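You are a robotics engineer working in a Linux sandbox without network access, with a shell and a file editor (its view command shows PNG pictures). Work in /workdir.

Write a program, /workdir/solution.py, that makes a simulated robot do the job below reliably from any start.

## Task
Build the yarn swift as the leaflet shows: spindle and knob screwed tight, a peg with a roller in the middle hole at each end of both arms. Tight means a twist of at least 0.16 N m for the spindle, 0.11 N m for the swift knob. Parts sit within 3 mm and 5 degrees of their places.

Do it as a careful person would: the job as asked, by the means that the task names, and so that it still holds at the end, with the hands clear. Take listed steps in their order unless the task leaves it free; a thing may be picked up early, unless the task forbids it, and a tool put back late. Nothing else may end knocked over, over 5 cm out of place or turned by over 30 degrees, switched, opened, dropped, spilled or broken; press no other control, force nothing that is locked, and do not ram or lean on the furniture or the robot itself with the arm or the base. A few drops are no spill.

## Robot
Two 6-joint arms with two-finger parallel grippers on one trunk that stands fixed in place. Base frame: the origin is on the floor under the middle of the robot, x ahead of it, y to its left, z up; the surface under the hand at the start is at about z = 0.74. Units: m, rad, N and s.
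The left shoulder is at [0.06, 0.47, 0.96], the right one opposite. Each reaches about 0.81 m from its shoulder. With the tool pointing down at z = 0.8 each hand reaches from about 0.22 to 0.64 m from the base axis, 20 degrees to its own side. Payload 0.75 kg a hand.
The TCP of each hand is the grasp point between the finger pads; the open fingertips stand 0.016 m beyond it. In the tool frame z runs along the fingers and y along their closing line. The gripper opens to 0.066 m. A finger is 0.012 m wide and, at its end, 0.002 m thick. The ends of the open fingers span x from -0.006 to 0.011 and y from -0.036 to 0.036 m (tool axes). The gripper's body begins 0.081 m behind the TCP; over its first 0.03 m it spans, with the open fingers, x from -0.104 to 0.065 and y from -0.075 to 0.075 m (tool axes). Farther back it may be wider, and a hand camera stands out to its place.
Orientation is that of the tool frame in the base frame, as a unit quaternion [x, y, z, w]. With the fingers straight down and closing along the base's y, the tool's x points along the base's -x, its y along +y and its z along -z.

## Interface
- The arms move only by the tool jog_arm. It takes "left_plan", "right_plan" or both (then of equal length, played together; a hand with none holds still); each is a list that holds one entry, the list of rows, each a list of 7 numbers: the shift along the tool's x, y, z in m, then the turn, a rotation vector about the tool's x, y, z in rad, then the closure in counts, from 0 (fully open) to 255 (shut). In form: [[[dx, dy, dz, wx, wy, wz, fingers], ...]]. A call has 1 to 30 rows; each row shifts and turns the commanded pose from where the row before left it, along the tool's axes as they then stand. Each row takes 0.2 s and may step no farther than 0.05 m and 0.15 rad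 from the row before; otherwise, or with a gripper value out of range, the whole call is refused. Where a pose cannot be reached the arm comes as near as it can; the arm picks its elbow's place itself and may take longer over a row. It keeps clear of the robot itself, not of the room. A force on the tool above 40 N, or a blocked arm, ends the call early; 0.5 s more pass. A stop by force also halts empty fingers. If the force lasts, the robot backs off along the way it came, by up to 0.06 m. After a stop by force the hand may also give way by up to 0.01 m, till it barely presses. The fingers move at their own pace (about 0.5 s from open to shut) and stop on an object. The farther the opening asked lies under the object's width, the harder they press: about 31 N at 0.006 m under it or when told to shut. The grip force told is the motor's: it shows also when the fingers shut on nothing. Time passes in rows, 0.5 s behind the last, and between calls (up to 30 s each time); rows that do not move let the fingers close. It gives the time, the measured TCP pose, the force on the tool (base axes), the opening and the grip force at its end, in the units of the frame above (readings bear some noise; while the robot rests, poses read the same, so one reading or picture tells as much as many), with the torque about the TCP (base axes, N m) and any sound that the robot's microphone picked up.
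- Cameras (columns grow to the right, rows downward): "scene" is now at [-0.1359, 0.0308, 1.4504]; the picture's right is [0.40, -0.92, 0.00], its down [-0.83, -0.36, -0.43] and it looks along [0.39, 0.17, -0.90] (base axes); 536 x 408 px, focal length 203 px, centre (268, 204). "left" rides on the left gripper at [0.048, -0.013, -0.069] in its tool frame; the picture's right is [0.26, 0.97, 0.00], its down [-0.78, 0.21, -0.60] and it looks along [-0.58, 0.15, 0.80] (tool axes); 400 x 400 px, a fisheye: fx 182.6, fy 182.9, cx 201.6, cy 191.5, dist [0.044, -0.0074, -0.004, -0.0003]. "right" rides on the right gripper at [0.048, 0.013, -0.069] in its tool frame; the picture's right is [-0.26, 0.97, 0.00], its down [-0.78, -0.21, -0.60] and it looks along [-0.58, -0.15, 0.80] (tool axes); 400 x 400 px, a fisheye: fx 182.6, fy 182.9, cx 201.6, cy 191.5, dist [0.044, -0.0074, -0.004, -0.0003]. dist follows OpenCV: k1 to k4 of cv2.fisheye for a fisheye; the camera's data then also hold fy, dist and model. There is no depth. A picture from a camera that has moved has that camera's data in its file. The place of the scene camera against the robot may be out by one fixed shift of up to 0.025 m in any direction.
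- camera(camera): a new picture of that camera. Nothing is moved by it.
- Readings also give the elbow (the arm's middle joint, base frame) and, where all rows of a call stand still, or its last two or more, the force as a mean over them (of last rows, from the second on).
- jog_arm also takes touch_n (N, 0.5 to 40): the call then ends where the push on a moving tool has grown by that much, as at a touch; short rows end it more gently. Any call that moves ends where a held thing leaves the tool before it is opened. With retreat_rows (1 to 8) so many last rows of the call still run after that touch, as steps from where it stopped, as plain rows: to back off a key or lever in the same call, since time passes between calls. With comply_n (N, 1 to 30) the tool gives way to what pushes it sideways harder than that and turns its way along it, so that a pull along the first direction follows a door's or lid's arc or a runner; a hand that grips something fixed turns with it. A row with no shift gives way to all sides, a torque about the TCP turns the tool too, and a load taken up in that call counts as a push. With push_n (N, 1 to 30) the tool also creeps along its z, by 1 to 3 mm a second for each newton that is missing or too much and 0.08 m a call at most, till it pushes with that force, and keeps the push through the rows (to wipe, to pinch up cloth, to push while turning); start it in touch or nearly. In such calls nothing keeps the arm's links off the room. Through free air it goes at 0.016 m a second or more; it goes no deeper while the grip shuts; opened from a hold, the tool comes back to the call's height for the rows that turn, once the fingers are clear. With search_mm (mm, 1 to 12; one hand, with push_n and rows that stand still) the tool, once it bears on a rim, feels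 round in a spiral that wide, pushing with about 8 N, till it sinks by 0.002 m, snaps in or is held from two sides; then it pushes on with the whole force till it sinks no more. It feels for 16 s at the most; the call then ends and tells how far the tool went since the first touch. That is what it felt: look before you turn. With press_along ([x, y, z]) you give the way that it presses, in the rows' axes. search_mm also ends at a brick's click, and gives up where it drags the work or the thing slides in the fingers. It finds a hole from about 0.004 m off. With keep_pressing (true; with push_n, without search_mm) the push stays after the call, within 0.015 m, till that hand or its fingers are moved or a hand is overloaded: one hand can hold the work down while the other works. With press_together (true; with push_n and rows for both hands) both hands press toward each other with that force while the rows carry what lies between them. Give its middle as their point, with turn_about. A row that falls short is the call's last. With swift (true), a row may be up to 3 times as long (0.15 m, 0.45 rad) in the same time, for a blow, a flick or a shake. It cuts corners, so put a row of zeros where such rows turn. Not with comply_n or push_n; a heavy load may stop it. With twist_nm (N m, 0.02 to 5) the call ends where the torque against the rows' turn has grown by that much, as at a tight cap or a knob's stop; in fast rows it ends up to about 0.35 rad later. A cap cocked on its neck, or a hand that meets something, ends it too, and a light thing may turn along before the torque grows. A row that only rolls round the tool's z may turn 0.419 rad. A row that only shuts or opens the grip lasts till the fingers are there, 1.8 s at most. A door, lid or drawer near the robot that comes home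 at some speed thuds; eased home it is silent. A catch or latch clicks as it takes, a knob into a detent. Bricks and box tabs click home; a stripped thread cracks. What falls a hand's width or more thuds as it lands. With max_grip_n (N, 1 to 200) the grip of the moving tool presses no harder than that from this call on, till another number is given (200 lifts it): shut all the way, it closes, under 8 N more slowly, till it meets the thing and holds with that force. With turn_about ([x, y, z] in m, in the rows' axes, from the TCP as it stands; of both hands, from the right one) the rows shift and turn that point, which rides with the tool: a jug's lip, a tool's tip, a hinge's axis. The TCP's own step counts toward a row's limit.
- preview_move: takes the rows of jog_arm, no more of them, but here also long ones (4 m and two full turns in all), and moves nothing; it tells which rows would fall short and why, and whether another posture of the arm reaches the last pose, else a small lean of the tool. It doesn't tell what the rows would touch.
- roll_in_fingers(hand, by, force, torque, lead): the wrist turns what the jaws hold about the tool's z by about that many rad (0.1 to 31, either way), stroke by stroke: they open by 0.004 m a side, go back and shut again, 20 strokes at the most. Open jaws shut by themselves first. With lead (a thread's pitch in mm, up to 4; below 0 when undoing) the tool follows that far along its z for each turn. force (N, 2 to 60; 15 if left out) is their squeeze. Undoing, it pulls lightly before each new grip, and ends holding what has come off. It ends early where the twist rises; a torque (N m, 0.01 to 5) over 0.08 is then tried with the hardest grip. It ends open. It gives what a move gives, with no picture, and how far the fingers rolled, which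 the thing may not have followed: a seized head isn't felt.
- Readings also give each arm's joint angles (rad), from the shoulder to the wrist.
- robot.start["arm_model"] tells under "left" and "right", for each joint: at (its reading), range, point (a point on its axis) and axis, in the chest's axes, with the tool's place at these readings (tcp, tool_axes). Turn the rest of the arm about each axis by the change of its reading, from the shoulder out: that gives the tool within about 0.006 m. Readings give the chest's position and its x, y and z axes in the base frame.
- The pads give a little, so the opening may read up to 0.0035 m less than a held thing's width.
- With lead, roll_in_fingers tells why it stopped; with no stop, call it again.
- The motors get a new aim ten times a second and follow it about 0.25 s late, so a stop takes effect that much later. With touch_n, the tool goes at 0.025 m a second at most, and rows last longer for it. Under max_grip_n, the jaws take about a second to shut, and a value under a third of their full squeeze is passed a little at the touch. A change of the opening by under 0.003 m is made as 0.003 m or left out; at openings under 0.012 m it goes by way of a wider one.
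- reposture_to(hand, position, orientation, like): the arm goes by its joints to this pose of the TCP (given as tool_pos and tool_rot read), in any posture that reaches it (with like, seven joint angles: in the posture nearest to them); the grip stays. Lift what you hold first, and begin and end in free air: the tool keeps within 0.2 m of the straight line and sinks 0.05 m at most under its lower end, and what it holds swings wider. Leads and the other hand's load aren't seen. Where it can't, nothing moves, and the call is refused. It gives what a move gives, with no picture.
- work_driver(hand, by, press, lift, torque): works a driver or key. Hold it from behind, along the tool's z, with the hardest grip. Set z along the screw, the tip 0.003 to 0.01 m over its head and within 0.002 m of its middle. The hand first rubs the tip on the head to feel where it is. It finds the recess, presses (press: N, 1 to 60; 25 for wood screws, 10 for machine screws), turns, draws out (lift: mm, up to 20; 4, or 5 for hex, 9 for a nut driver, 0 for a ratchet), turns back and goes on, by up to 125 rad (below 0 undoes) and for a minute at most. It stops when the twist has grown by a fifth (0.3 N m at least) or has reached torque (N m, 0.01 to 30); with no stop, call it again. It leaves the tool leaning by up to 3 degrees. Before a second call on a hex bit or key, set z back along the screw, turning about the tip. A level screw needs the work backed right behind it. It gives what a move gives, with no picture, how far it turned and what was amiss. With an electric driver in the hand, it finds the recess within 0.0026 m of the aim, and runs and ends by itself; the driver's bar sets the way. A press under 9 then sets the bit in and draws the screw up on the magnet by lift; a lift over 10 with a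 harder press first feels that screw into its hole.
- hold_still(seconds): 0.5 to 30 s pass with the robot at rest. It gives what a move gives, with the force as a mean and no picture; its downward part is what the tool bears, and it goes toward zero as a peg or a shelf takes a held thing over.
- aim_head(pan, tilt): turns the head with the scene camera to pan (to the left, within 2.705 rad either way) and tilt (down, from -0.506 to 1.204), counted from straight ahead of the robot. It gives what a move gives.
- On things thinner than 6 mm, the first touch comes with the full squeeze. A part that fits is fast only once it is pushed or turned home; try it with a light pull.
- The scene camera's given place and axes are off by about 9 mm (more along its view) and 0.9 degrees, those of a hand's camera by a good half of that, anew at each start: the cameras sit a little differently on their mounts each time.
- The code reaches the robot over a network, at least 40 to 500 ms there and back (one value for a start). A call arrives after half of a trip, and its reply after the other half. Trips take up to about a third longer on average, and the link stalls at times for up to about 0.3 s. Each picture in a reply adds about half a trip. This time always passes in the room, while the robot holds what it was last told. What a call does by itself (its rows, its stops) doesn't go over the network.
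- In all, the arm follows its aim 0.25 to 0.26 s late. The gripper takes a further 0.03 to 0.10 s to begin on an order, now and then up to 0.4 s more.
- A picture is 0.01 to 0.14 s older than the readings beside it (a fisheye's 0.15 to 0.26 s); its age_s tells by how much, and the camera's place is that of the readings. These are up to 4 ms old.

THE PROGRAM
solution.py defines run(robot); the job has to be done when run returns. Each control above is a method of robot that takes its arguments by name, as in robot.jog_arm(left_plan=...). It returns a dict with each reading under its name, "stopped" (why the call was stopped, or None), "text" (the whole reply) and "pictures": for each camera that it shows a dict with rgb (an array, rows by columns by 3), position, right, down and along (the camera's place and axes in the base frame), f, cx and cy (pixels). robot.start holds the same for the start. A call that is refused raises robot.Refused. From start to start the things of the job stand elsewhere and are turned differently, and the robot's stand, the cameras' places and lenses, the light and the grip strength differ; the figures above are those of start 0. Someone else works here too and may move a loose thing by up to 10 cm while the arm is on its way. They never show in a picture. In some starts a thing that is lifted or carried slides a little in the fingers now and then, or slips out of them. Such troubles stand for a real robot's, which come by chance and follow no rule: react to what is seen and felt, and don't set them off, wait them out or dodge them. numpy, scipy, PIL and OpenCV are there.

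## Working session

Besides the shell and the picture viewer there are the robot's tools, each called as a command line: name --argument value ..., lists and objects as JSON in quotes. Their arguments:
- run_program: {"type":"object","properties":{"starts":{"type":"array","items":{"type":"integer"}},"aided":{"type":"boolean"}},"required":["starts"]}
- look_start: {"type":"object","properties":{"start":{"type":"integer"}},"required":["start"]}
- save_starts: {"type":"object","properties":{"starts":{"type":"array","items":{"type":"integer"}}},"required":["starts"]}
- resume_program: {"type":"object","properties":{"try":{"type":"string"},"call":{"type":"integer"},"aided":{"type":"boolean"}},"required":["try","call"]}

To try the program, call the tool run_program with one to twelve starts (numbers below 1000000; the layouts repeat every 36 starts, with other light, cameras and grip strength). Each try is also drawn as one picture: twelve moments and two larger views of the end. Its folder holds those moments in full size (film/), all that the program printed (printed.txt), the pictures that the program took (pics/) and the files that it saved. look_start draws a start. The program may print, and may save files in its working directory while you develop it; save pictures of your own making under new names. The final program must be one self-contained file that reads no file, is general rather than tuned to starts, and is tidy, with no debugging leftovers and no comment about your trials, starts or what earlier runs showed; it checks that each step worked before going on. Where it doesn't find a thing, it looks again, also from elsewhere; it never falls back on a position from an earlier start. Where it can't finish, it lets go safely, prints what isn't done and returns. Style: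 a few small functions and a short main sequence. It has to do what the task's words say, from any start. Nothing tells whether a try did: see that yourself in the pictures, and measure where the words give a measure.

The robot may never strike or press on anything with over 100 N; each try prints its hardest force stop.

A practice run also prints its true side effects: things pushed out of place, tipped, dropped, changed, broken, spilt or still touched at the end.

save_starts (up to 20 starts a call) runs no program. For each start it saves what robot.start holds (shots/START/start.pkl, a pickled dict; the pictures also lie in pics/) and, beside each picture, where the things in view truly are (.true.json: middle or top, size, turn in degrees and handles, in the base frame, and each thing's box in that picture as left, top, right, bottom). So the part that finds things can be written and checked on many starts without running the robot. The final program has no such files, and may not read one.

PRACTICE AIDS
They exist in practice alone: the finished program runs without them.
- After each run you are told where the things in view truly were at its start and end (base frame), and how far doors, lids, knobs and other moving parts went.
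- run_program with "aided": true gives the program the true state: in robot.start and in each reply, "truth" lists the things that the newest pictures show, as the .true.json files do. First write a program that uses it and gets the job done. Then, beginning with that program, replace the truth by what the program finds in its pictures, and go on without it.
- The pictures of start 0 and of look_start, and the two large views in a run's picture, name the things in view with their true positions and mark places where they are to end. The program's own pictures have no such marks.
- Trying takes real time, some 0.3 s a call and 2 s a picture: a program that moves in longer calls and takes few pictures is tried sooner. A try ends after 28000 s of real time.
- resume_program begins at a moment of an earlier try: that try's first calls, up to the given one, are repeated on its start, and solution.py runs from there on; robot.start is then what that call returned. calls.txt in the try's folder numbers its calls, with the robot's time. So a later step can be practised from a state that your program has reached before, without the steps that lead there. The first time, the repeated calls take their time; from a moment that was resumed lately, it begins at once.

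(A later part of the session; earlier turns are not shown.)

```bash
cd /workdir && W=170 dev/lg 31 7 'SEEN\|SPOT\|VOTES\|approach' | head -190
```

```text
[0 0] STEP survey real 0
[45 111] CHECKPOINT after survey
[45 111] STEP lay_cross real 93
[45 111] SITE 0.349 [ 400.   146.5  740.    -0.    -0.  -117.5]
[45 111] ASIDE yarn roller 10 1.665
[45 111] route yarn roller 1.254 stop 0 left pitch -28.0
[53 135] at grasp [-4.7 -0.7 -2.7]
[54 136] at grasp [-4.4 -0.1 -2.4]
[55 137] at grasp [-1.4  0.  -1.2]
[56 138] at grasp [ 0.1  0.7 -0.5]
[57 140] GRIP yarn roller 28.7
[61 146] LINE UP [ 0.4  1.9 34.7 -0.  -0.7  0.3]
[63 149] LINE UP [-0.8 -0.9 14.  -0.2  0.2  0.3]
[64 152] sink 0 4.603 [ 0.2  1.   4.6  0.5 -0.   0. ] [-0.1 -0.2  2.4]
[65 153] sink 0 0.475 [ 0.9  0.6  0.5  0.3 -0.1  0.1] [-0.7  1.1  4.1]
[70 159] PLACED yarn roller [ 0.3  1.8 -0.  -0.  -0.  -0.2]
[70 159] CHECKPOINT done yarn roller
[70 159] route swift base 0.353 stop 0 left pitch 10.0
[77 175] at grasp [ 0.8  1.3 -0.5]
[78 177] GRIP swift base 27.3
[82 184] LINE UP [-1.4 -0.2 34.2  0.1  0.1 -0.1]
[84 187] LINE UP [-1.   0.9 10.7  0.1  0.1 -0.1]
[85 190] sink 0 1.511 [ 0.   1.1  1.5  0.2  0.1 -0. ] [-2.3  2.8 -0.2]
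[86 191] sink 0 0.755 [ 0.7  0.4  0.8  0.1 -0.   0. ] [-2.   2.8  1.9]
[91 197] PLACED swift base [ 1.2 -1.   0.  -0.  -0.   0.3]
[91 197] CHECKPOINT done swift base
[91 197] route cross foot 0.904 stop 0 left pitch 0.0
[98 215] at grasp [-4.2 -1.7 -3.5]
[99 216] at grasp [-3.9 -1.3 -3.4]
[100 218] at grasp [-2.6 -2.3 -3.4]
[101 219] at grasp [-2.2 -1.2 -3. ]
[102 221] GRIP cross foot 27.0
[104 223] TROUBLE the cross foot cannot be put in place as it is held
[105 226] CALL hold_still {'seconds': 1} None 
[106 228] TROUBLE the cross foot cannot be put in place as it is held
[107 230] CALL hold_still {'seconds': 1} None 
[108 232] TROUBLE the cross foot cannot be put in place as it is held
[109 234] CALL hold_still {'seconds': 1} None 
[112 239] LINE UP [ 0.9  0.  34.9 -0.1  0.7  0.3]
[114 242] LINE UP [ 1.8  0.7 13.   0.1 -0.1 -0.1]
[115 245] sink 0 3.83 [-0.7  0.5  3.8  0.2  0.  -0.1] [ 1.4 -0.3  1.2]
[116 246] sink 0 0.197 [-2.1  0.5  0.2  0.2  0.4 -0.2] [-3.6  0.   3. ]
[121 252] PLACED cross foot [-2.4  0.6  0.  -0.   0.  -0.1]
[121 252] route cross foot 0.902 stop 0 left pitch 0.0
[128 264] at grasp [ 0.  -0.5  0.3]
[129 265] GRIP cross foot 27.0
[133 272] LINE UP [-2.5 -1.9 52.   0.3  0.6 -0.5]
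[135 276] LINE UP [ 0.1  1.7 31.3  0.4  0.5 -0.1]
[137 279] LINE UP [-0.9  0.9 22.7  0.3  0.4  0.4]
[139 282] LINE UP [ 0.8 -0.3 23.7 -0.3 -0.2 -0. ]
[141 286] LINE UP [ 0.1 -0.6 24.1  0.  -0.   0.4]
[142 288] sink 0 15.551 [-0.3  0.1 15.5  0.   0.1  0.2] [-1.  -1.1  1. ]
[143 290] sink 0 10.011 [-0.3 -0.2 10.  -0.1  0.1 -0.1] [-2.1 -0.3  4.5]
[144 291] sink 0 5.731 [-0.5 -0.3  5.7 -0.   0.1  0. ] [-3.2  1.4  6.9]
[145 293] sink 0 5.732 [-0.5 -0.2  5.7 -0.   0.1  0. ] [-4.4  2.6  9.3]
[146 298] sink 1 -0.052 [-2.5  2.  -0.1  0.8  0.5 -0.6] [-1.6  1.4  0.2]
[151 304] PLACED cross foot [-1.   0.5  1.4  1.6  0.4  0.2]
[151 304] CHECKPOINT done cross foot
[152 304] CHECKPOINT after lay_cross
[152 304] STEP fit_spindle real 257
[152 304] route spindle 2.579 stop 0 left pitch -35.0
[159 322] at grasp [-0.2  0.3  1.1]
[160 323] GRIP spindle 27.0
[164 331] LINE UP [ 0.8  0.5 47.  -0.6 -2.1 -0.3]
[166 335] LINE UP [-0.5 -1.3 25.7 -0.4 -0.2  0.1]
[168 338] LINE UP [-1.   0.2 16.6 -0.4 -0.  -0.3]
[170 342] LINE UP [ 0.2 -0.2 17.2 -0.3 -0.1  0.1]
[171 344] sink 0 10.78 [ 0.2  1.  10.8  0.   0.   0.3] [-4.4  4.   6.1]
[172 346] sink 0 1.521 [0.2 1.3 1.5 0.1 0.  0.2] [-2.3  1.9  0.5]
[173 347] sink 0 -0.248 [ 0.1  1.7 -0.2  0.2  0.   0.4] [-3.1  5.2  4.5]
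[178 353] PLACED spindle [ 1.1  0.7 -0.8  1.3 -0.8  0.8]
[178 353] CHECKPOINT done spindle
[197 387] STROKE spindle 6.492 turned 4.62 idle 0.06 best 0.0 [ 0.7 -1.7 13. ] 22.657 26.7
[217 426] STROKE spindle 5.782 turned 4.62 idle 0.06 best 0.0 [ 0.3 -0.8 12. ] 23.047 27.0
[238 466] CALL hold_still {'seconds': 0.5} None 
[239 468] CALL hold_still {'seconds': 0.5} None 
[240 469] CALL hold_still {'seconds': 0.5} None 
[240 469] twist -2.02 0.083 [-4.1  2.1 13.1] 21.042
[240 469] STROKE spindle 4.78 turned 4.62 idle 0.06 best 0.083 [-4.1  2.1 13.1] 21.042 27.0
[299 566] STROKE spindle 4.229 turned 5.0 idle 0.06 best 0.0 [-1.4  0.1  8.3] 22.514 26.7
[355 658] CALL hold_still {'seconds': 0.5} None 
[356 659] CALL hold_still {'seconds': 0.5} None 
[357 661] CALL hold_still {'seconds': 0.5} None 
[357 661] twist -2.0 0.145 [-3.6  0.7 12.5] 22.476
[359 664] CALL hold_still {'seconds': 0.5} None 
[360 665] CALL hold_still {'seconds': 0.5} None 
[361 666] CALL hold_still {'seconds': 0.5} None 
[361 666] twist -2.1 0.185 [-2.4 -0.2 11.9] 22.407
[363 670] CALL hold_still {'seconds': 0.5} None 
[364 671] CALL hold_still {'seconds': 0.5} None 
[365 672] CALL hold_still {'seconds': 0.5} None 
[365 672] twist -2.2 0.25 [-2.8  0.4 11.7] 22.01
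[365 672] STROKE spindle 3.128 turned 4.8 idle 0.06 best 0.25 [-2.8  0.4 11.7] 22.01 26.7
[375 695] CALL hold_still {'seconds': 0.5} None 
[376 696] CALL hold_still {'seconds': 0.5} None 
[377 697] CALL hold_still {'seconds': 0.5} None 
[377 697] twist 2.6 0.08 [ 1.2 -1.4  9.2] 24.322
[379 700] CALL hold_still {'seconds': 0.5} None 
[380 702] CALL hold_still {'seconds': 0.5} None 
[381 703] CALL hold_still {'seconds': 0.5} None 
[381 703] twist 2.5 0.188 [-0.7 -1.2  7.4] 24.266
[383 706] CALL hold_still {'seconds': 0.5} None 
[384 707] CALL hold_still {'seconds': 0.5} None 
[385 708] CALL hold_still {'seconds': 0.5} None 
[385 708] twist 2.4 0.255 [-2.1  0.8  6.9] 24.452
[385 708] STROKE spindle 2.262 turned 0.2 idle 0.06 best 0.255 [-2.1  0.8  6.9] 24.452 26.7
[389 714] CHECKPOINT tight spindle
[390 714] CHECKPOINT after fit_spindle
[390 714] STEP stack_arms real 646
[390 714] route riser sleeve 0.509 stop 0 left pitch 165.0
[397 732] at grasp [-2.7 -0.1 -1. ]
[398 733] at grasp [-2.5  0.3 -1.1]
[399 734] at grasp [-0.7 -0.5 -1. ]
[400 735] GRIP riser sleeve 24.4
[404 742] LINE UP [ -1.1   0.4 104.7  -0.6  -0.2   0.3]
[406 745] LINE UP [-2.5  0.7 81.8  0.   0.2 -0.1]
[408 748] LINE UP [ 0.4 -0.4 74.5  0.1 -0.1 -0. ]
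[409 751] sink 0 66.248 [-0.   0.6 66.2  0.1 -0.2 -0.1] [ 0.2 -0.5  0.9]
[410 752] sink 0 58.521 [ 0.7 -0.  58.5  0.1 -0.1 -0.1] [ 0.2 -0.4  1.3]
[411 754] sink 0 50.466 [ 0.4 -0.  50.5 -0.2  0.   0. ] [ 1.2 -0.5  1.7]
[412 756] sink 0 43.375 [ 0.3 -0.1 43.4 -0.2  0.   0.1] [ 1.  -0.5  1.6]
[413 758] sink 0 35.948 [ 0.8 -0.4 35.9 -0.3 -0.1  0.2] [0.8 0.  1.3]
[414 759] sink 0 28.733 [ 0.6 -0.5 28.7 -0.3 -0.1  0.1] [ 1.3 -0.6  2. ]
[415 761] sink 0 21.216 [ 0.4 -0.4 21.2 -0.4 -0.1  0.1] [ 1.3 -0.9  2.5]
[416 763] sink 0 14.696 [ 0.5 -0.9 14.7 -0.5 -0.1  0. ] [ 1.2 -1.   1.9]
[417 764] sink 0 8.94 [ 0.8 -0.6  8.9 -0.2 -0.4  0. ] [ 0.8 -0.8  2. ]
[418 766] sink 0 2.693 [-0.2 -0.5  2.7 -0.5 -0.2  0.1] [ 1.6 -1.3  1.8]
[419 768] sink 0 1.238 [-0.2  0.1  1.2 -0.1 -0.  -0.1] [-1.4  1.   1.4]
[424 774] PLACED riser sleeve [-0.1  0.   0.8 -0.4 -0.3  0.1]
[424 774] CHECKPOINT done riser sleeve
[424 774] route thrust washer 0.264 stop 0 left pitch -10.0
[431 788] at grasp [-1.5  0.1 -0.3]
[432 789] at grasp [-1.5  0.1 -0.2]
[433 791] GRIP thrust washer 42.0
[437 797] LINE UP [ 0.4  3.  83.6 -0.3  0.1  0.1]
[439 800] LINE UP [-0.4  0.9 61.9 -0.2 -0.1 -0.1]
[441 803] LINE UP [-1.1  0.7 54.9 -0.  -0.2  0. ]
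[443 806] LINE UP [-0.2 -0.3 53.6 -0.4  0.3  0.4]
[444 809] sink 0 44.261 [-0.3  0.6 44.3  0.1  0.5  0.1] [ 0.5 -0.3  1.3]
[445 810] sink 0 35.678 [ 0.3  0.2 35.7  0.1  0.2  0.1] [-0.2  0.1  2.3]
[446 812] sink 0 26.766 [-0.2  0.1 26.8  0.1  0.2  0.1] [ 0.1 -0.3  1.9]
[447 814] sink 0 17.538 [-0.2  0.2 17.5 -0.   0.1  0. ] [0.5 0.4 2.5]
[448 815] sink 0 8.647 [-0.6  0.2  8.6 -0.  -0.   0.1] [ 1.  -0.9  0.9]
[449 817] sink 0 1.026 [-0.4 -0.   1.  -0.1 -0.1  0.2] [ 0.6 -0.9  3.4]
[454 823] PLACED thrust washer [-0.7  0.4  1.2 -0.8 -1.5 -0.3]
[454 823] CHECKPOINT done thrust washer
[454 823] route pale arm 0.231 stop 0 left pitch -10.0
[461 839] at grasp [ 0.2 -0.2  0.4]
[462 840] GRIP pale arm 27.3
[466 849] LINE UP [ 0.3 -1.7 74.  -0.2  0.8 -0.1]
[468 852] LINE UP [ 3.8 -1.5 54.2 -0.2 -0.1 -0.1]
[470 855] LINE UP [ 0.   0.  45.7  0.1 -0.   0. ]
[471 858] sink 0 36.684 [-0.7 -0.2 36.7 -0.2  0.2  0.1] [-0.2 -0.5  0.6]
[472 859] sink 0 27.943 [ 0.  -0.2 27.9  0.   0.3  0. ] [ 0.8 -0.5  0.2]
[473 861] sink 0 19.77 [-0.4 -0.1 19.8 -0.1  0.2  0.1] [0.8 0.2 0.1]
[474 862] sink 0 11.51 [ 0.1 -0.5 11.5  0.   0.3  0. ] [ 0.3 -0.4 -0.3]
[475 864] sink 0 3.061 [-0.1 -0.2  3.1  0.1  0.4 -0.3] [-0.5 -1.1  0.6]
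[476 865] sink 0 0.152 [ 0.  -0.9  0.2 -0.1  0.1 -0.1] [ 1.2 -0.6  6.1]
[481 872] PLACED pale arm [-0.8 -0.3  0.2 -0.  -0.2 -0. ]
[481 872] CHECKPOINT done pale arm
[481 872] route red arm 1.039 stop 0 left pitch -10.0
[488 888] at grasp [-0.8 -0.8 -0.5]
[489 890] GRIP red arm 27.3
[493 899] LINE UP [ 0.9 -3.1 72.7  1.   1.  -0.4]
[495 902] LINE UP [ 4.  -1.2 54.1 -0.1 -0.2 -0.3]
[497 905] LINE UP [-0.2  0.6 46.3 -0.2  0.1  0. ]
[498 908] sink 0 37.47 [ 1.1  1.8 37.5 -0.   0.2  0.2] [0.4 0.3 0.3]
[499 910] sink 0 29.323 [ 1.   0.8 29.3  0.2  0.2  0.3] [0.9 0.2 0.2]
[500 911] sink 0 20.522 [ 0.4  0.7 20.5  0.2  0.2  0.3] [0.3 0.4 0.5]
[501 913] sink 0 12.414 [ 0.7  0.2 12.4  0.1  0.2  0.2] [-0.2 -0.8  1. ]
[502 915] sink 0 3.977 [ 0.5  0.5  4.  -0.   0.2 -0. ] [ 1.1 -0.6  0.1]
[503 916] sink 0 0.091 [ 0.8  0.4  0.1 -0.  -0.1 -0. ] [ 0.5 -1.   0.8]
[508 922] PLACED red arm [ 0.   0.2  1.1  0.3 -0.3 -0.3]
[508 922] CHECKPOINT done red arm
[508 922] route top washer 1001.091 stop 0 right pitch -20.0
[508 922] TROUBLE no hand can get the top washer to its place
[509 925] route top washer 1001.091 stop 0 right pitch -20.0
[509 925] TROUBLE no hand can get the top washer to its place
[510 927] route top washer 1001.091 stop 0 right pitch -20.0
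[510 927] TROUBLE no hand can get the top washer to its place
[510 927] route top washer 1001.091 stop 0 right pitch -20.0
[510 927] TROUBLE no hand can get the top washer to its place
[510 927] route top washer 1001.091 stop 0 right pitch -20.0
[510 927] TROUBLE no hand can get the top washer to its place
[510 927] route top washer 1001.091 stop 0 right pitch -20.0
[510 927] TROUBLE no hand can get the top washer to its place
[510 927] route top washer 1001.091 stop 0 right pitch -20.0
[510 927] TROUBLE no hand can get the top washer to its place
[510 927] route top washer 1001.091 stop 0 right pitch -20.0
[510 927] TROUBLE no hand can get the top washer to its place
```

View /workdir/runs/031_start7/film.png

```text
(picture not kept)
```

```bash
cd /workdir && W=170 dev/lg 31 0 'SEEN\|SPOT\|VOTES\|approach\|hold_still' | head -100
```

```text
[0 0] STEP survey real 0
[44 90] MISSING ['swift knob']
[46 93] MISSING ['swift knob']
[48 97] MISSING ['swift knob']
[50 101] MISSING ['swift knob']
[53 106] CHECKPOINT after survey
[53 106] STEP lay_cross real 91
[53 106] SITE 0.269 [ 420.   156.1  740.    -0.    -0.  -117.5]
[53 106] route swift base 0.052 stop 0 left pitch 0.0
[61 121] at grasp [-1.   0.5 -1.3]
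[62 122] at grasp [-1.5 -1.  -1.4]
[63 123] at grasp [-0.9 -1.2 -1.5]
[64 123] at grasp [-0.6  1.2 -1.7]
[65 124] GRIP swift base 27.1
[69 132] LINE UP [ 1.1  3.  32.5 -0.1  0.3 -0.4]
[71 134] LINE UP [ 0.2  0.3 10.3  0.1  0.4  0.1]
[72 136] sink 0 2.623 [ 1.   1.   2.6 -0.1 -0.  -0. ] [ 0.6 -1.   1.3]
[73 137] sink 0 0.173 [ 1.8  0.5  0.2 -0.3 -0.4 -0. ] [-0.6  0.1  2.4]
[78 142] PLACED swift base [ 1.2  0.6  0.   0.  -0.   0.1]
[78 142] CHECKPOINT done swift base
[78 142] route cross foot 0.905 stop 0 left pitch 0.0
[85 155] at grasp [-0.2 -0.8 -1.4]
[86 156] at grasp [ 0.6 -0.7 -1.7]
[87 156] at grasp [-1.2  0.2 -1.7]
[88 157] at grasp [ 0.1 -0.3 -1.8]
[89 158] GRIP cross foot 27.1
[93 164] LINE UP [-3.2 -0.9 53.4  1.   0.7 -0.8]
[95 167] LINE UP [ 1.1  1.3 29.8  0.8  0.8 -0.1]
[97 169] LINE UP [-0.9  0.3 24.4 -0.3 -0.3 -0.3]
[99 172] LINE UP [ 0.6  0.  24.1  0.4  0.  -0.2]
[100 174] sink 0 14.962 [-0.4  0.1 15.  -0.   0.1  0.1] [ 1.2 -0.5  1.1]
[101 175] sink 0 5.901 [-0.8  0.9  5.9  0.1  0.4  0.2] [-0.1 -0.2  0.2]
[102 176] sink 0 -0.23 [-1.2  1.4 -0.3  0.3  0.4  0.1] [-2.5  2.1  4.2]
[107 181] PLACED cross foot [-0.9  0.5  1.2  1.   0.5  0. ]
[107 181] CHECKPOINT done cross foot
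[108 181] CHECKPOINT after lay_cross
[108 181] STEP fit_spindle real 153
[108 181] MISSING ['pale arm']
[111 188] route spindle 4.83 stop 30 left pitch -102.0
[118 203] at grasp [-2.1 -0.6  1. ]
[119 204] at grasp [-2.5  0.1 -0.5]
[120 205] at grasp [-1.9 -0.2 -0.5]
[121 206] at grasp [-1.9 -0.3 -0.5]
[122 206] GRIP spindle 26.9
[126 213] LINE UP [-4.1  3.8 37.4  0.   0.5 -0.2]
[128 216] LINE UP [ 1.7  1.2 14.9  0.4 -0.3 -0. ]
[129 217] sink 0 4.96 [-0.4  0.8  5.  -0.  -0.1  0.1] [1.2 0.9 0.6]
[130 219] sink 0 -1.116 [-1.2  0.5 -1.1 -0.1  0.1  0.2] [-2.  -0.2  5. ]
[135 224] PLACED spindle [-1.5  0.5 -1.9 -0.6  0.2  0.7]
[135 224] route spindle 3.372 stop 0 left pitch 45.0
[143 243] at grasp [ 1.2  0.8 -0. ]
[144 244] GRIP spindle 26.9
[148 252] LINE UP [-5.3  5.2 44.3 -0.6  3.9 -0.1]
[150 254] LINE UP [-2.7  1.7 19.5  0.   1.9 -0.2]
[152 256] LINE UP [-1.4  0.7 17.3 -0.6  0.9 -0.4]
[154 259] LINE UP [-1.6  0.1 16.8 -0.6  0.5 -0.2]
[156 261] LINE UP [-0.8 -0.8 16.3 -0.2  0.7  0. ]
[158 264] LINE UP [-0.5 -0.6 16.5 -0.4  0.6  0.3]
[159 266] sink 0 10.474 [ 0.   0.9 10.4 -0.1  0.5  0. ] [-4.3  2.7  4.8]
[160 267] sink 0 10.474 [ 0.2  0.7 10.4 -0.2  0.3  0.1] [-4.3  5.4 12. ]
[161 272] sink 1 10.326 [-0.2  0.6 10.3  0.1 -0.  -0.2] [-2.1  1.3  7.6]
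[162 277] sink 2 10.019 [ 0.  -0.2 10.   0.2  0.1 -0.5] [-0.6 -0.8  6. ]
[163 283] sink 3 9.929 [-0.3 -0.5  9.9  0.1 -0.  -0.2] [-1.7 -0.7  5.5]
[163 283] TROUBLE the spindle does not go in
[167 287] LINE UP [-1.   0.4 46.9 -0.2  1.1  0.1]
[169 290] LINE UP [ 1.3 -0.8 26.  -0.6  0.1  0.2]
[171 292] LINE UP [-1.4 -0.2 15.7 -0.1  0.4  0.2]
[173 295] LINE UP [-0.3 -0.4 16.8 -0.2  0.1  0. ]
[174 296] sink 0 9.611 [-2.2  0.8  9.5  0.1  0.8  0. ] [-1.6  0.3  5.3]
[175 298] sink 0 9.633 [-1.9  0.7  9.5 -0.1  0.9  0.1] [-7.5  6.2 13.9]
[176 303] sink 1 9.361 [-1.9  0.   9.3  0.3  0.5 -0.8] [-2.8  0.7  7.7]
[177 308] sink 2 9.364 [-1.7 -1.2  9.4  0.1  0.1 -0.7] [-2.2  0.   6.2]
[178 314] sink 3 9.181 [-3.1 -0.4  9.1  0.3  0.8 -0.7] [0.9 1.4 9.3]
[178 314] TROUBLE the spindle does not go in
[182 318] LINE UP [-1.9  1.6 45.5 -0.2  1.5  0. ]
[184 321] LINE UP [ 0.2 -0.7 23.5 -0.2  0.2 -0.1]
[186 323] LINE UP [ 0.1 -0.4 19.  -0.   0.   0.2]
[187 325] sink 0 10.916 [-0.7  0.2 10.9  0.   0.   0.1] [ 0.6 -0.5  0. ]
[188 326] sink 0 9.265 [-0.7  0.1  9.1 -0.5  0.6  0.1] [-6.5  5.  10.2]
[189 332] sink 1 9.099 [-1.  -0.7  9.1  0.1  0.2 -0.4] [-2.9  0.1  6.2]
[190 337] sink 2 8.976 [-1.8 -0.6  9.   0.2  0.  -0.6] [-1.7 -0.3  6.2]
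[191 342] sink 3 8.809 [-1.7 -1.   8.8 -0.   0.2 -0.3] [ 3.3 -2.2 11.5]
[191 342] TROUBLE the spindle does not go in
[193 346] TROUBLE the spindle cannot be put in place as it is held
[195 350] TROUBLE the spindle cannot be put in place as it is held
[197 353] TROUBLE the spindle cannot be put in place as it is held
[199 357] TROUBLE the spindle cannot be put in place as it is held
[201 361] TROUBLE the spindle cannot be put in place as it is held
[202 363] TROUBLE the spindle cannot be put in place as it is held
[203 366] TROUBLE the spindle cannot be put in place as it is held
[204 368] TROUBLE the spindle cannot be put in place as it is held
[204 368] FAILED the spindle cannot be put in place as it is held
FAILED the spindle cannot be put in place as it is held
```

View /workdir/runs/031_start0/film.png

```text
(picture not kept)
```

```bash
cd /workdir && cat dev/ov.py dev/raw.py dev/tr.py; ls runs/031_start0/o | tr '\n' ' '; python3 dev/ov.py '031_start0' 3 560 146 148 158 166 172 186; ls view
```

```text
import sys,glob,cv2,numpy as np
# ov.py run cols width n n n ... [crop x0,y0,x1,y1 in source px]
d,cols,w=sys.argv[1],int(sys.argv[2]),int(sys.argv[3]); ims=[]; crop=None
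import os; os.path.exists('view/a.png') and os.remove('view/a.png')
d=(glob.glob('runs/'+d) or [d])[0]
for n in sys.argv[4:]:
    if ',' in n: crop=[3*int(x) for x in n.split(',')]; continue
    im=cv2.imread('%s/o/%04d.jpg'%(d,int(n)))
    if crop: im=im[crop[1]:crop[3],crop[0]:crop[2]]
    im=cv2.resize(im,(w,w*im.shape[0]//im.shape[1]),interpolation=cv2.INTER_AREA); cv2.putText(im,n,(4,22),0,.8,(0,255,255),2); ims.append(im)
while len(ims)%cols: ims.append(ims[0]*0)
cv2.imwrite('view/a.png',np.vstack([np.hstack(ims[i:i+cols]) for i in range(0,len(ims),cols)]))
import sys,glob,cv2,numpy as np,os
sys.path.insert(0,'/workdir/dev')
from cam import readlog
# raw.py run first_call cols width [crop] n ...
os.path.exists('view/a.png') and os.remove('view/a.png')
L=readlog(glob.glob('/workdir/runs/'+sys.argv[1])[0]); n0,cols,w=map(int,sys.argv[2:5]); crop=[0,0,400,400]; ims=[]
for n in sys.argv[5:]:
    if ',' in n: crop=[int(x) for x in n.split(',')]; continue
    p=list(L[int(n)-n0][2]['pictures'].values())[0]; im=cv2.imdecode(p['rgb'],1)[crop[1]:crop[3],crop[0]:crop[2],::-1]
    im=cv2.resize(((im/255.)**float(os.environ.get('G',.7))*255).astype(np.uint8),(w,w*im.shape[0]//im.shape[1]),interpolation=cv2.INTER_CUBIC); cv2.putText(im,n,(4,22),0,.8,(0,255,255),2); ims.append(im)
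while len(ims)%cols: ims.append(ims[0]*0)
cv2.imwrite('view/a.png',np.vstack([np.hstack(ims[i:i+cols]) for i in range(0,len(ims),cols)]))
import sys,glob
sys.path.insert(0,'/workdir/dev')
from cam import readlog
# tr.py run first_call names...
d=glob.glob('/workdir/runs/'+sys.argv[1])[0]; n0=int(sys.argv[2]); last={}
for i,(name,kw,r) in enumerate(readlog(d)):
    for t in r.get('truth') or []:
        if any(k in t['name'] for k in sys.argv[3:]):
            v=(t['centre'],t['yaw'],t['tilt'])
            if v not in last.setdefault(t['name'],[])[-(8 if t['name'] in('wooden peg','yarn roller') else 1):]: last[t['name']].append(v); print(n0+i,round(r['t']),t['name'],*v)
0002.jpg 0004.jpg 0006.jpg 0009.jpg 0011.jpg 0013.jpg 0017.jpg 0019.jpg 0021.jpg 0023.jpg 0025.jpg 0027.jpg 0029.jpg 0031.jpg 0033.jpg 0036.jpg 0038.jpg 0040.jpg 0042.jpg 0044.jpg 0046.jpg 0048.jpg 0050.jpg 0052.jpg 0057.jpg 0060.jpg 0067.jpg 0069.jpg 0071.jpg 0078.jpg 0081.jpg 0084.jpg 0091.jpg 0093.jpg 0095.jpg 0097.jpg 0099.jpg 0107.jpg 0111.jpg 0114.jpg 0117.jpg 0124.jpg 0126.jpg 0128.jpg 0135.jpg 0139.jpg 0142.jpg 0146.jpg 0148.jpg 0150.jpg 0152.jpg 0154.jpg 0156.jpg 0158.jpg 0167.jpg 0169.jpg 0171.jpg 0173.jpg 0182.jpg 0184.jpg 0186.jpg all0.png
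all1.png
all2.png
left.png
map0.png
map1.png
right.png[ WARN:0@0.033] global loadsave.cpp:275 findDecoder imread_('runs/031_start0/o/0166.jpg'): can't open/read file: check file path/integrity
Traceback (most recent call last):
  File "/workdir/dev/ov.py", line 10, in <module>
    im=cv2.resize(im,(w,w*im.shape[0]//im.shape[1]),interpolation=cv2.INTER_AREA); cv2.putText(im,n,(4,22),0,.8,(0,255,255),2); ims.append(im)
                          ^^^^^^^^
AttributeError: 'NoneType' object has no attribute 'shape'
```

```bash
cd /workdir && python3 dev/ov.py '031_start0' 3 560 90,40,320,270 142 146 148 158 173 186; python3 dev/tr.py '031_start0' 0 spindle
```

```text
0 0 spindle [0.455, 0.045, 0.751] -1.0 98
122 206 spindle [0.454, 0.045, 0.751] 0.0 99
123 209 spindle [0.452, 0.049, 0.78] -1.0 99
125 213 spindle [0.395, 0.478, 0.788] -4.0 100Traceback (most recent call last):
  File "/workdir/dev/tr.py", line 10, in <module>
    if v not in last.setdefault(t['name'],[])[-(8 if t['name'] in('wooden peg','yarn roller') else 1):]: last[t['name']].append(v); print(n0+i,round(r['t']),t['name'],*v)
                                                                                                                                                     ~^^^^^
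KeyError: 't'
```

View /workdir/view/a.png

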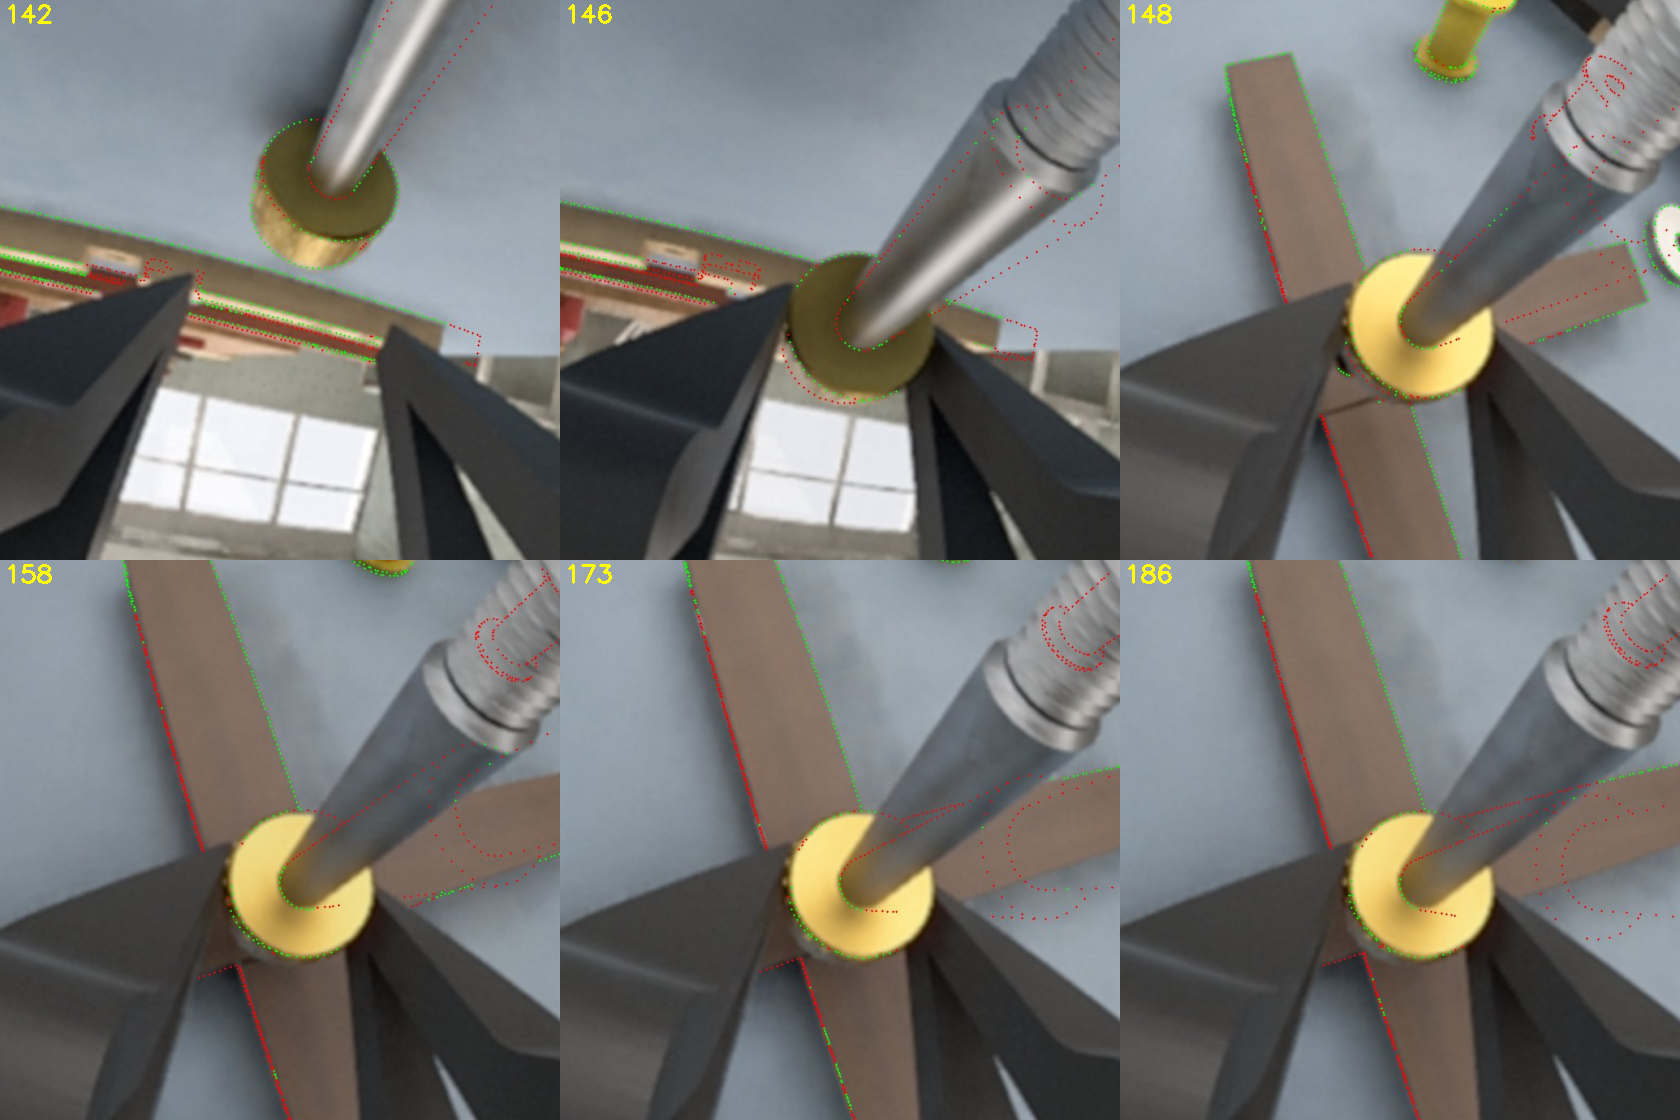

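```bash
cd /workdir && sed -i "s/round(r\['t'\])/round(r.get('t',0))/" dev/tr.py && python3 dev/tr.py '031_start0' 0 spindle pale | head -50; cat dev/replay.py; cat dev/cam.py | head -20
```

```text
0 0 pale arm [0.458, 0.647, 0.75] -5.0 0
0 0 spindle [0.455, 0.045, 0.751] -1.0 98
122 206 spindle [0.454, 0.045, 0.751] 0.0 99
123 209 spindle [0.452, 0.049, 0.78] -1.0 99
125 213 spindle [0.395, 0.478, 0.788] -4.0 100
126 0 spindle [0.396, 0.478, 0.788] -4.0 100
127 216 spindle [0.402, 0.475, 0.766] -4.0 100
129 217 spindle [0.4, 0.474, 0.756] -4.0 100
130 219 spindle [0.399, 0.474, 0.751] -3.0 98
133 222 spindle [0.393, 0.473, 0.751] -7.0 98
144 244 spindle [0.394, 0.473, 0.751] -8.0 98
145 246 spindle [0.392, 0.474, 0.784] -8.0 99
147 252 spindle [0.407, 0.168, 0.842] 0.0 3
149 254 spindle [0.407, 0.164, 0.819] 0.0 6
150 0 spindle [0.408, 0.164, 0.819] 0.0 6
151 256 spindle [0.408, 0.164, 0.817] 0.0 7
153 259 spindle [0.407, 0.163, 0.816] 0.0 7
154 0 spindle [0.407, 0.163, 0.815] 0.0 7
155 261 spindle [0.408, 0.162, 0.816] 0.0 8
157 264 spindle [0.408, 0.162, 0.817] 0.0 8
159 266 spindle [0.408, 0.163, 0.81] 0.0 9
161 272 spindle [0.408, 0.162, 0.81] 0.0 9
162 277 spindle [0.408, 0.162, 0.81] -1.0 9
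163 283 spindle [0.408, 0.162, 0.81] 0.0 9
165 286 spindle [0.405, 0.163, 0.846] -1.0 9
166 287 spindle [0.408, 0.162, 0.847] 0.0 9
168 290 spindle [0.409, 0.162, 0.826] 0.0 10
170 292 spindle [0.406, 0.162, 0.816] 0.0 11
171 0 spindle [0.406, 0.162, 0.815] 0.0 11
172 295 spindle [0.407, 0.162, 0.817] 0.0 11
174 296 spindle [0.405, 0.163, 0.81] 0.0 11
176 303 spindle [0.405, 0.162, 0.81] -1.0 11
177 308 spindle [0.405, 0.161, 0.81] -1.0 11
178 314 spindle [0.404, 0.161, 0.81] -1.0 11
180 317 spindle [0.403, 0.163, 0.847] -1.0 11
181 318 spindle [0.406, 0.163, 0.846] 0.0 11
183 321 spindle [0.407, 0.161, 0.824] -1.0 13
184 0 spindle [0.407, 0.16, 0.824] -1.0 13
185 323 spindle [0.407, 0.161, 0.819] -1.0 13
187 325 spindle [0.406, 0.161, 0.811] -1.0 13
188 326 spindle [0.406, 0.161, 0.81] 0.0 12
189 332 spindle [0.406, 0.16, 0.81] -1.0 13
190 337 spindle [0.405, 0.16, 0.809] -1.0 13
193 346 spindle [0.404, 0.161, 0.845] -1.0 13
194 348 spindle [0.404, 0.161, 0.846] -1.0 13
195 350 spindle [0.403, 0.162, 0.881] -1.0 13
196 352 spindle [0.403, 0.162, 0.882] -1.0 13
197 353 spindle [0.4, 0.164, 0.917] -1.0 13
198 356 spindle [0.4, 0.164, 0.918] -1.0 13
199 357 spindle [0.399, 0.166, 0.953] -1.0 13
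class Replay:
    def __init__(s,d):
        s.log=readlog(d); s.start=s.log[0][2]; s.i=0
    def reply(s,i):
        r=dict(s.log[i][2])
        if s.log[i][0]=='camera':
            c=s.log[i][1]['camera']; p=dict(r['pictures'][c]); p['rgb']=DEV.rgb=cv2.imdecode(p['rgb'],1); r['pictures']={c:p}; DEV.pic=i
        DEV.n=i
        return r
    def camera(s,camera):
        s.i=next(i for i in range(s.i+1,len(s.log)) if s.log[i][0]=='camera' and s.log[i][1]['camera']==camera); return s.reply(s.i)
    def jog_arm(s,**kw):
        return s.reply(next(i for i in range(s.i+1,len(s.log)) if s.log[i][0]=='camera')-1)
def survey_views(d):
    r=Replay(d); world=World(); L,R=Arm(world,r,'left'),Arm(world,r,'right')
    for A in (R,L): A.find_camera()
    def views():
        for i in range(r.i+1,len(r.log)):
            n,kw,rep=r.log[i]
            if n=='camera' and kw['camera']!='scene':
                A=L if kw['camera']=='left' else R
                for B in (L,R): B.take_in(r.log[i-1][2])
                yield i,A
    return world,views()
ALLT=pickle.load(open('/workdir/dev/allt.pkl','rb'))
import numpy as np, json, pickle, cv2
from PIL import Image
def load(path):
    d=json.load(open(path.replace('.png','.json')))
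    d={k:(np.array(v) if isinstance(v,list) else v) for k,v in d.items()}
    d['rgb']=np.array(Image.open(path).convert('RGB')); return d
def axes(c): return np.array([c['right'],c['down'],c['along']]).T
def proj_cam(c,P):
    P=np.asarray(P,float)
    if 'dist' in c:
        r=np.hypot(P[...,0],P[...,1])+1e-12; t=np.arctan2(r,P[...,2]); k=c['dist']
        td=t*(1+k[0]*t**2+k[1]*t**4+k[2]*t**6+k[3]*t**8)
        return np.stack([c['cx']+c['f']*td*P[...,0]/r,c['cy']+c['fy']*td*P[...,1]/r],-1)
    return np.stack([c['cx']+c['f']*P[...,0]/P[...,2],c['cy']+c['f']*P[...,1]/P[...,2]],-1)
def proj(c,P): return proj_cam(c,(np.asarray(P,float)-c['position'])@axes(c))
def ray_cam(c,uv):
    uv=np.asarray(uv,float)
    x=(uv[...,0]-c['cx'])/c['f']; y=(uv[...,1]-c['cy'])/c.get('fy',c['f'])
    if 'dist' in c:
        td=np.hypot(x,y)+1e-12; t=td.copy(); k=c['dist']
```

```bash
cd /workdir && python3 dev/raw.py '031_start0' 0 3 600 100,0,400,260 117 128 139 142 146 148 && cp view/a.png view/b.png && python3 dev/ov.py '031_start7' 3 600 100,0,400,260 155 158 162 170 178 389 && python3 -c "
import cv2,numpy as np
cv2.imwrite('view/a.png',cv2.resize(np.vstack([cv2.imread('view/b.png'),cv2.imread('view/a.png')]),None,fx=.85,fy=.85,interpolation=cv2.INTER_AREA))"
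```

```text
(no output)
```

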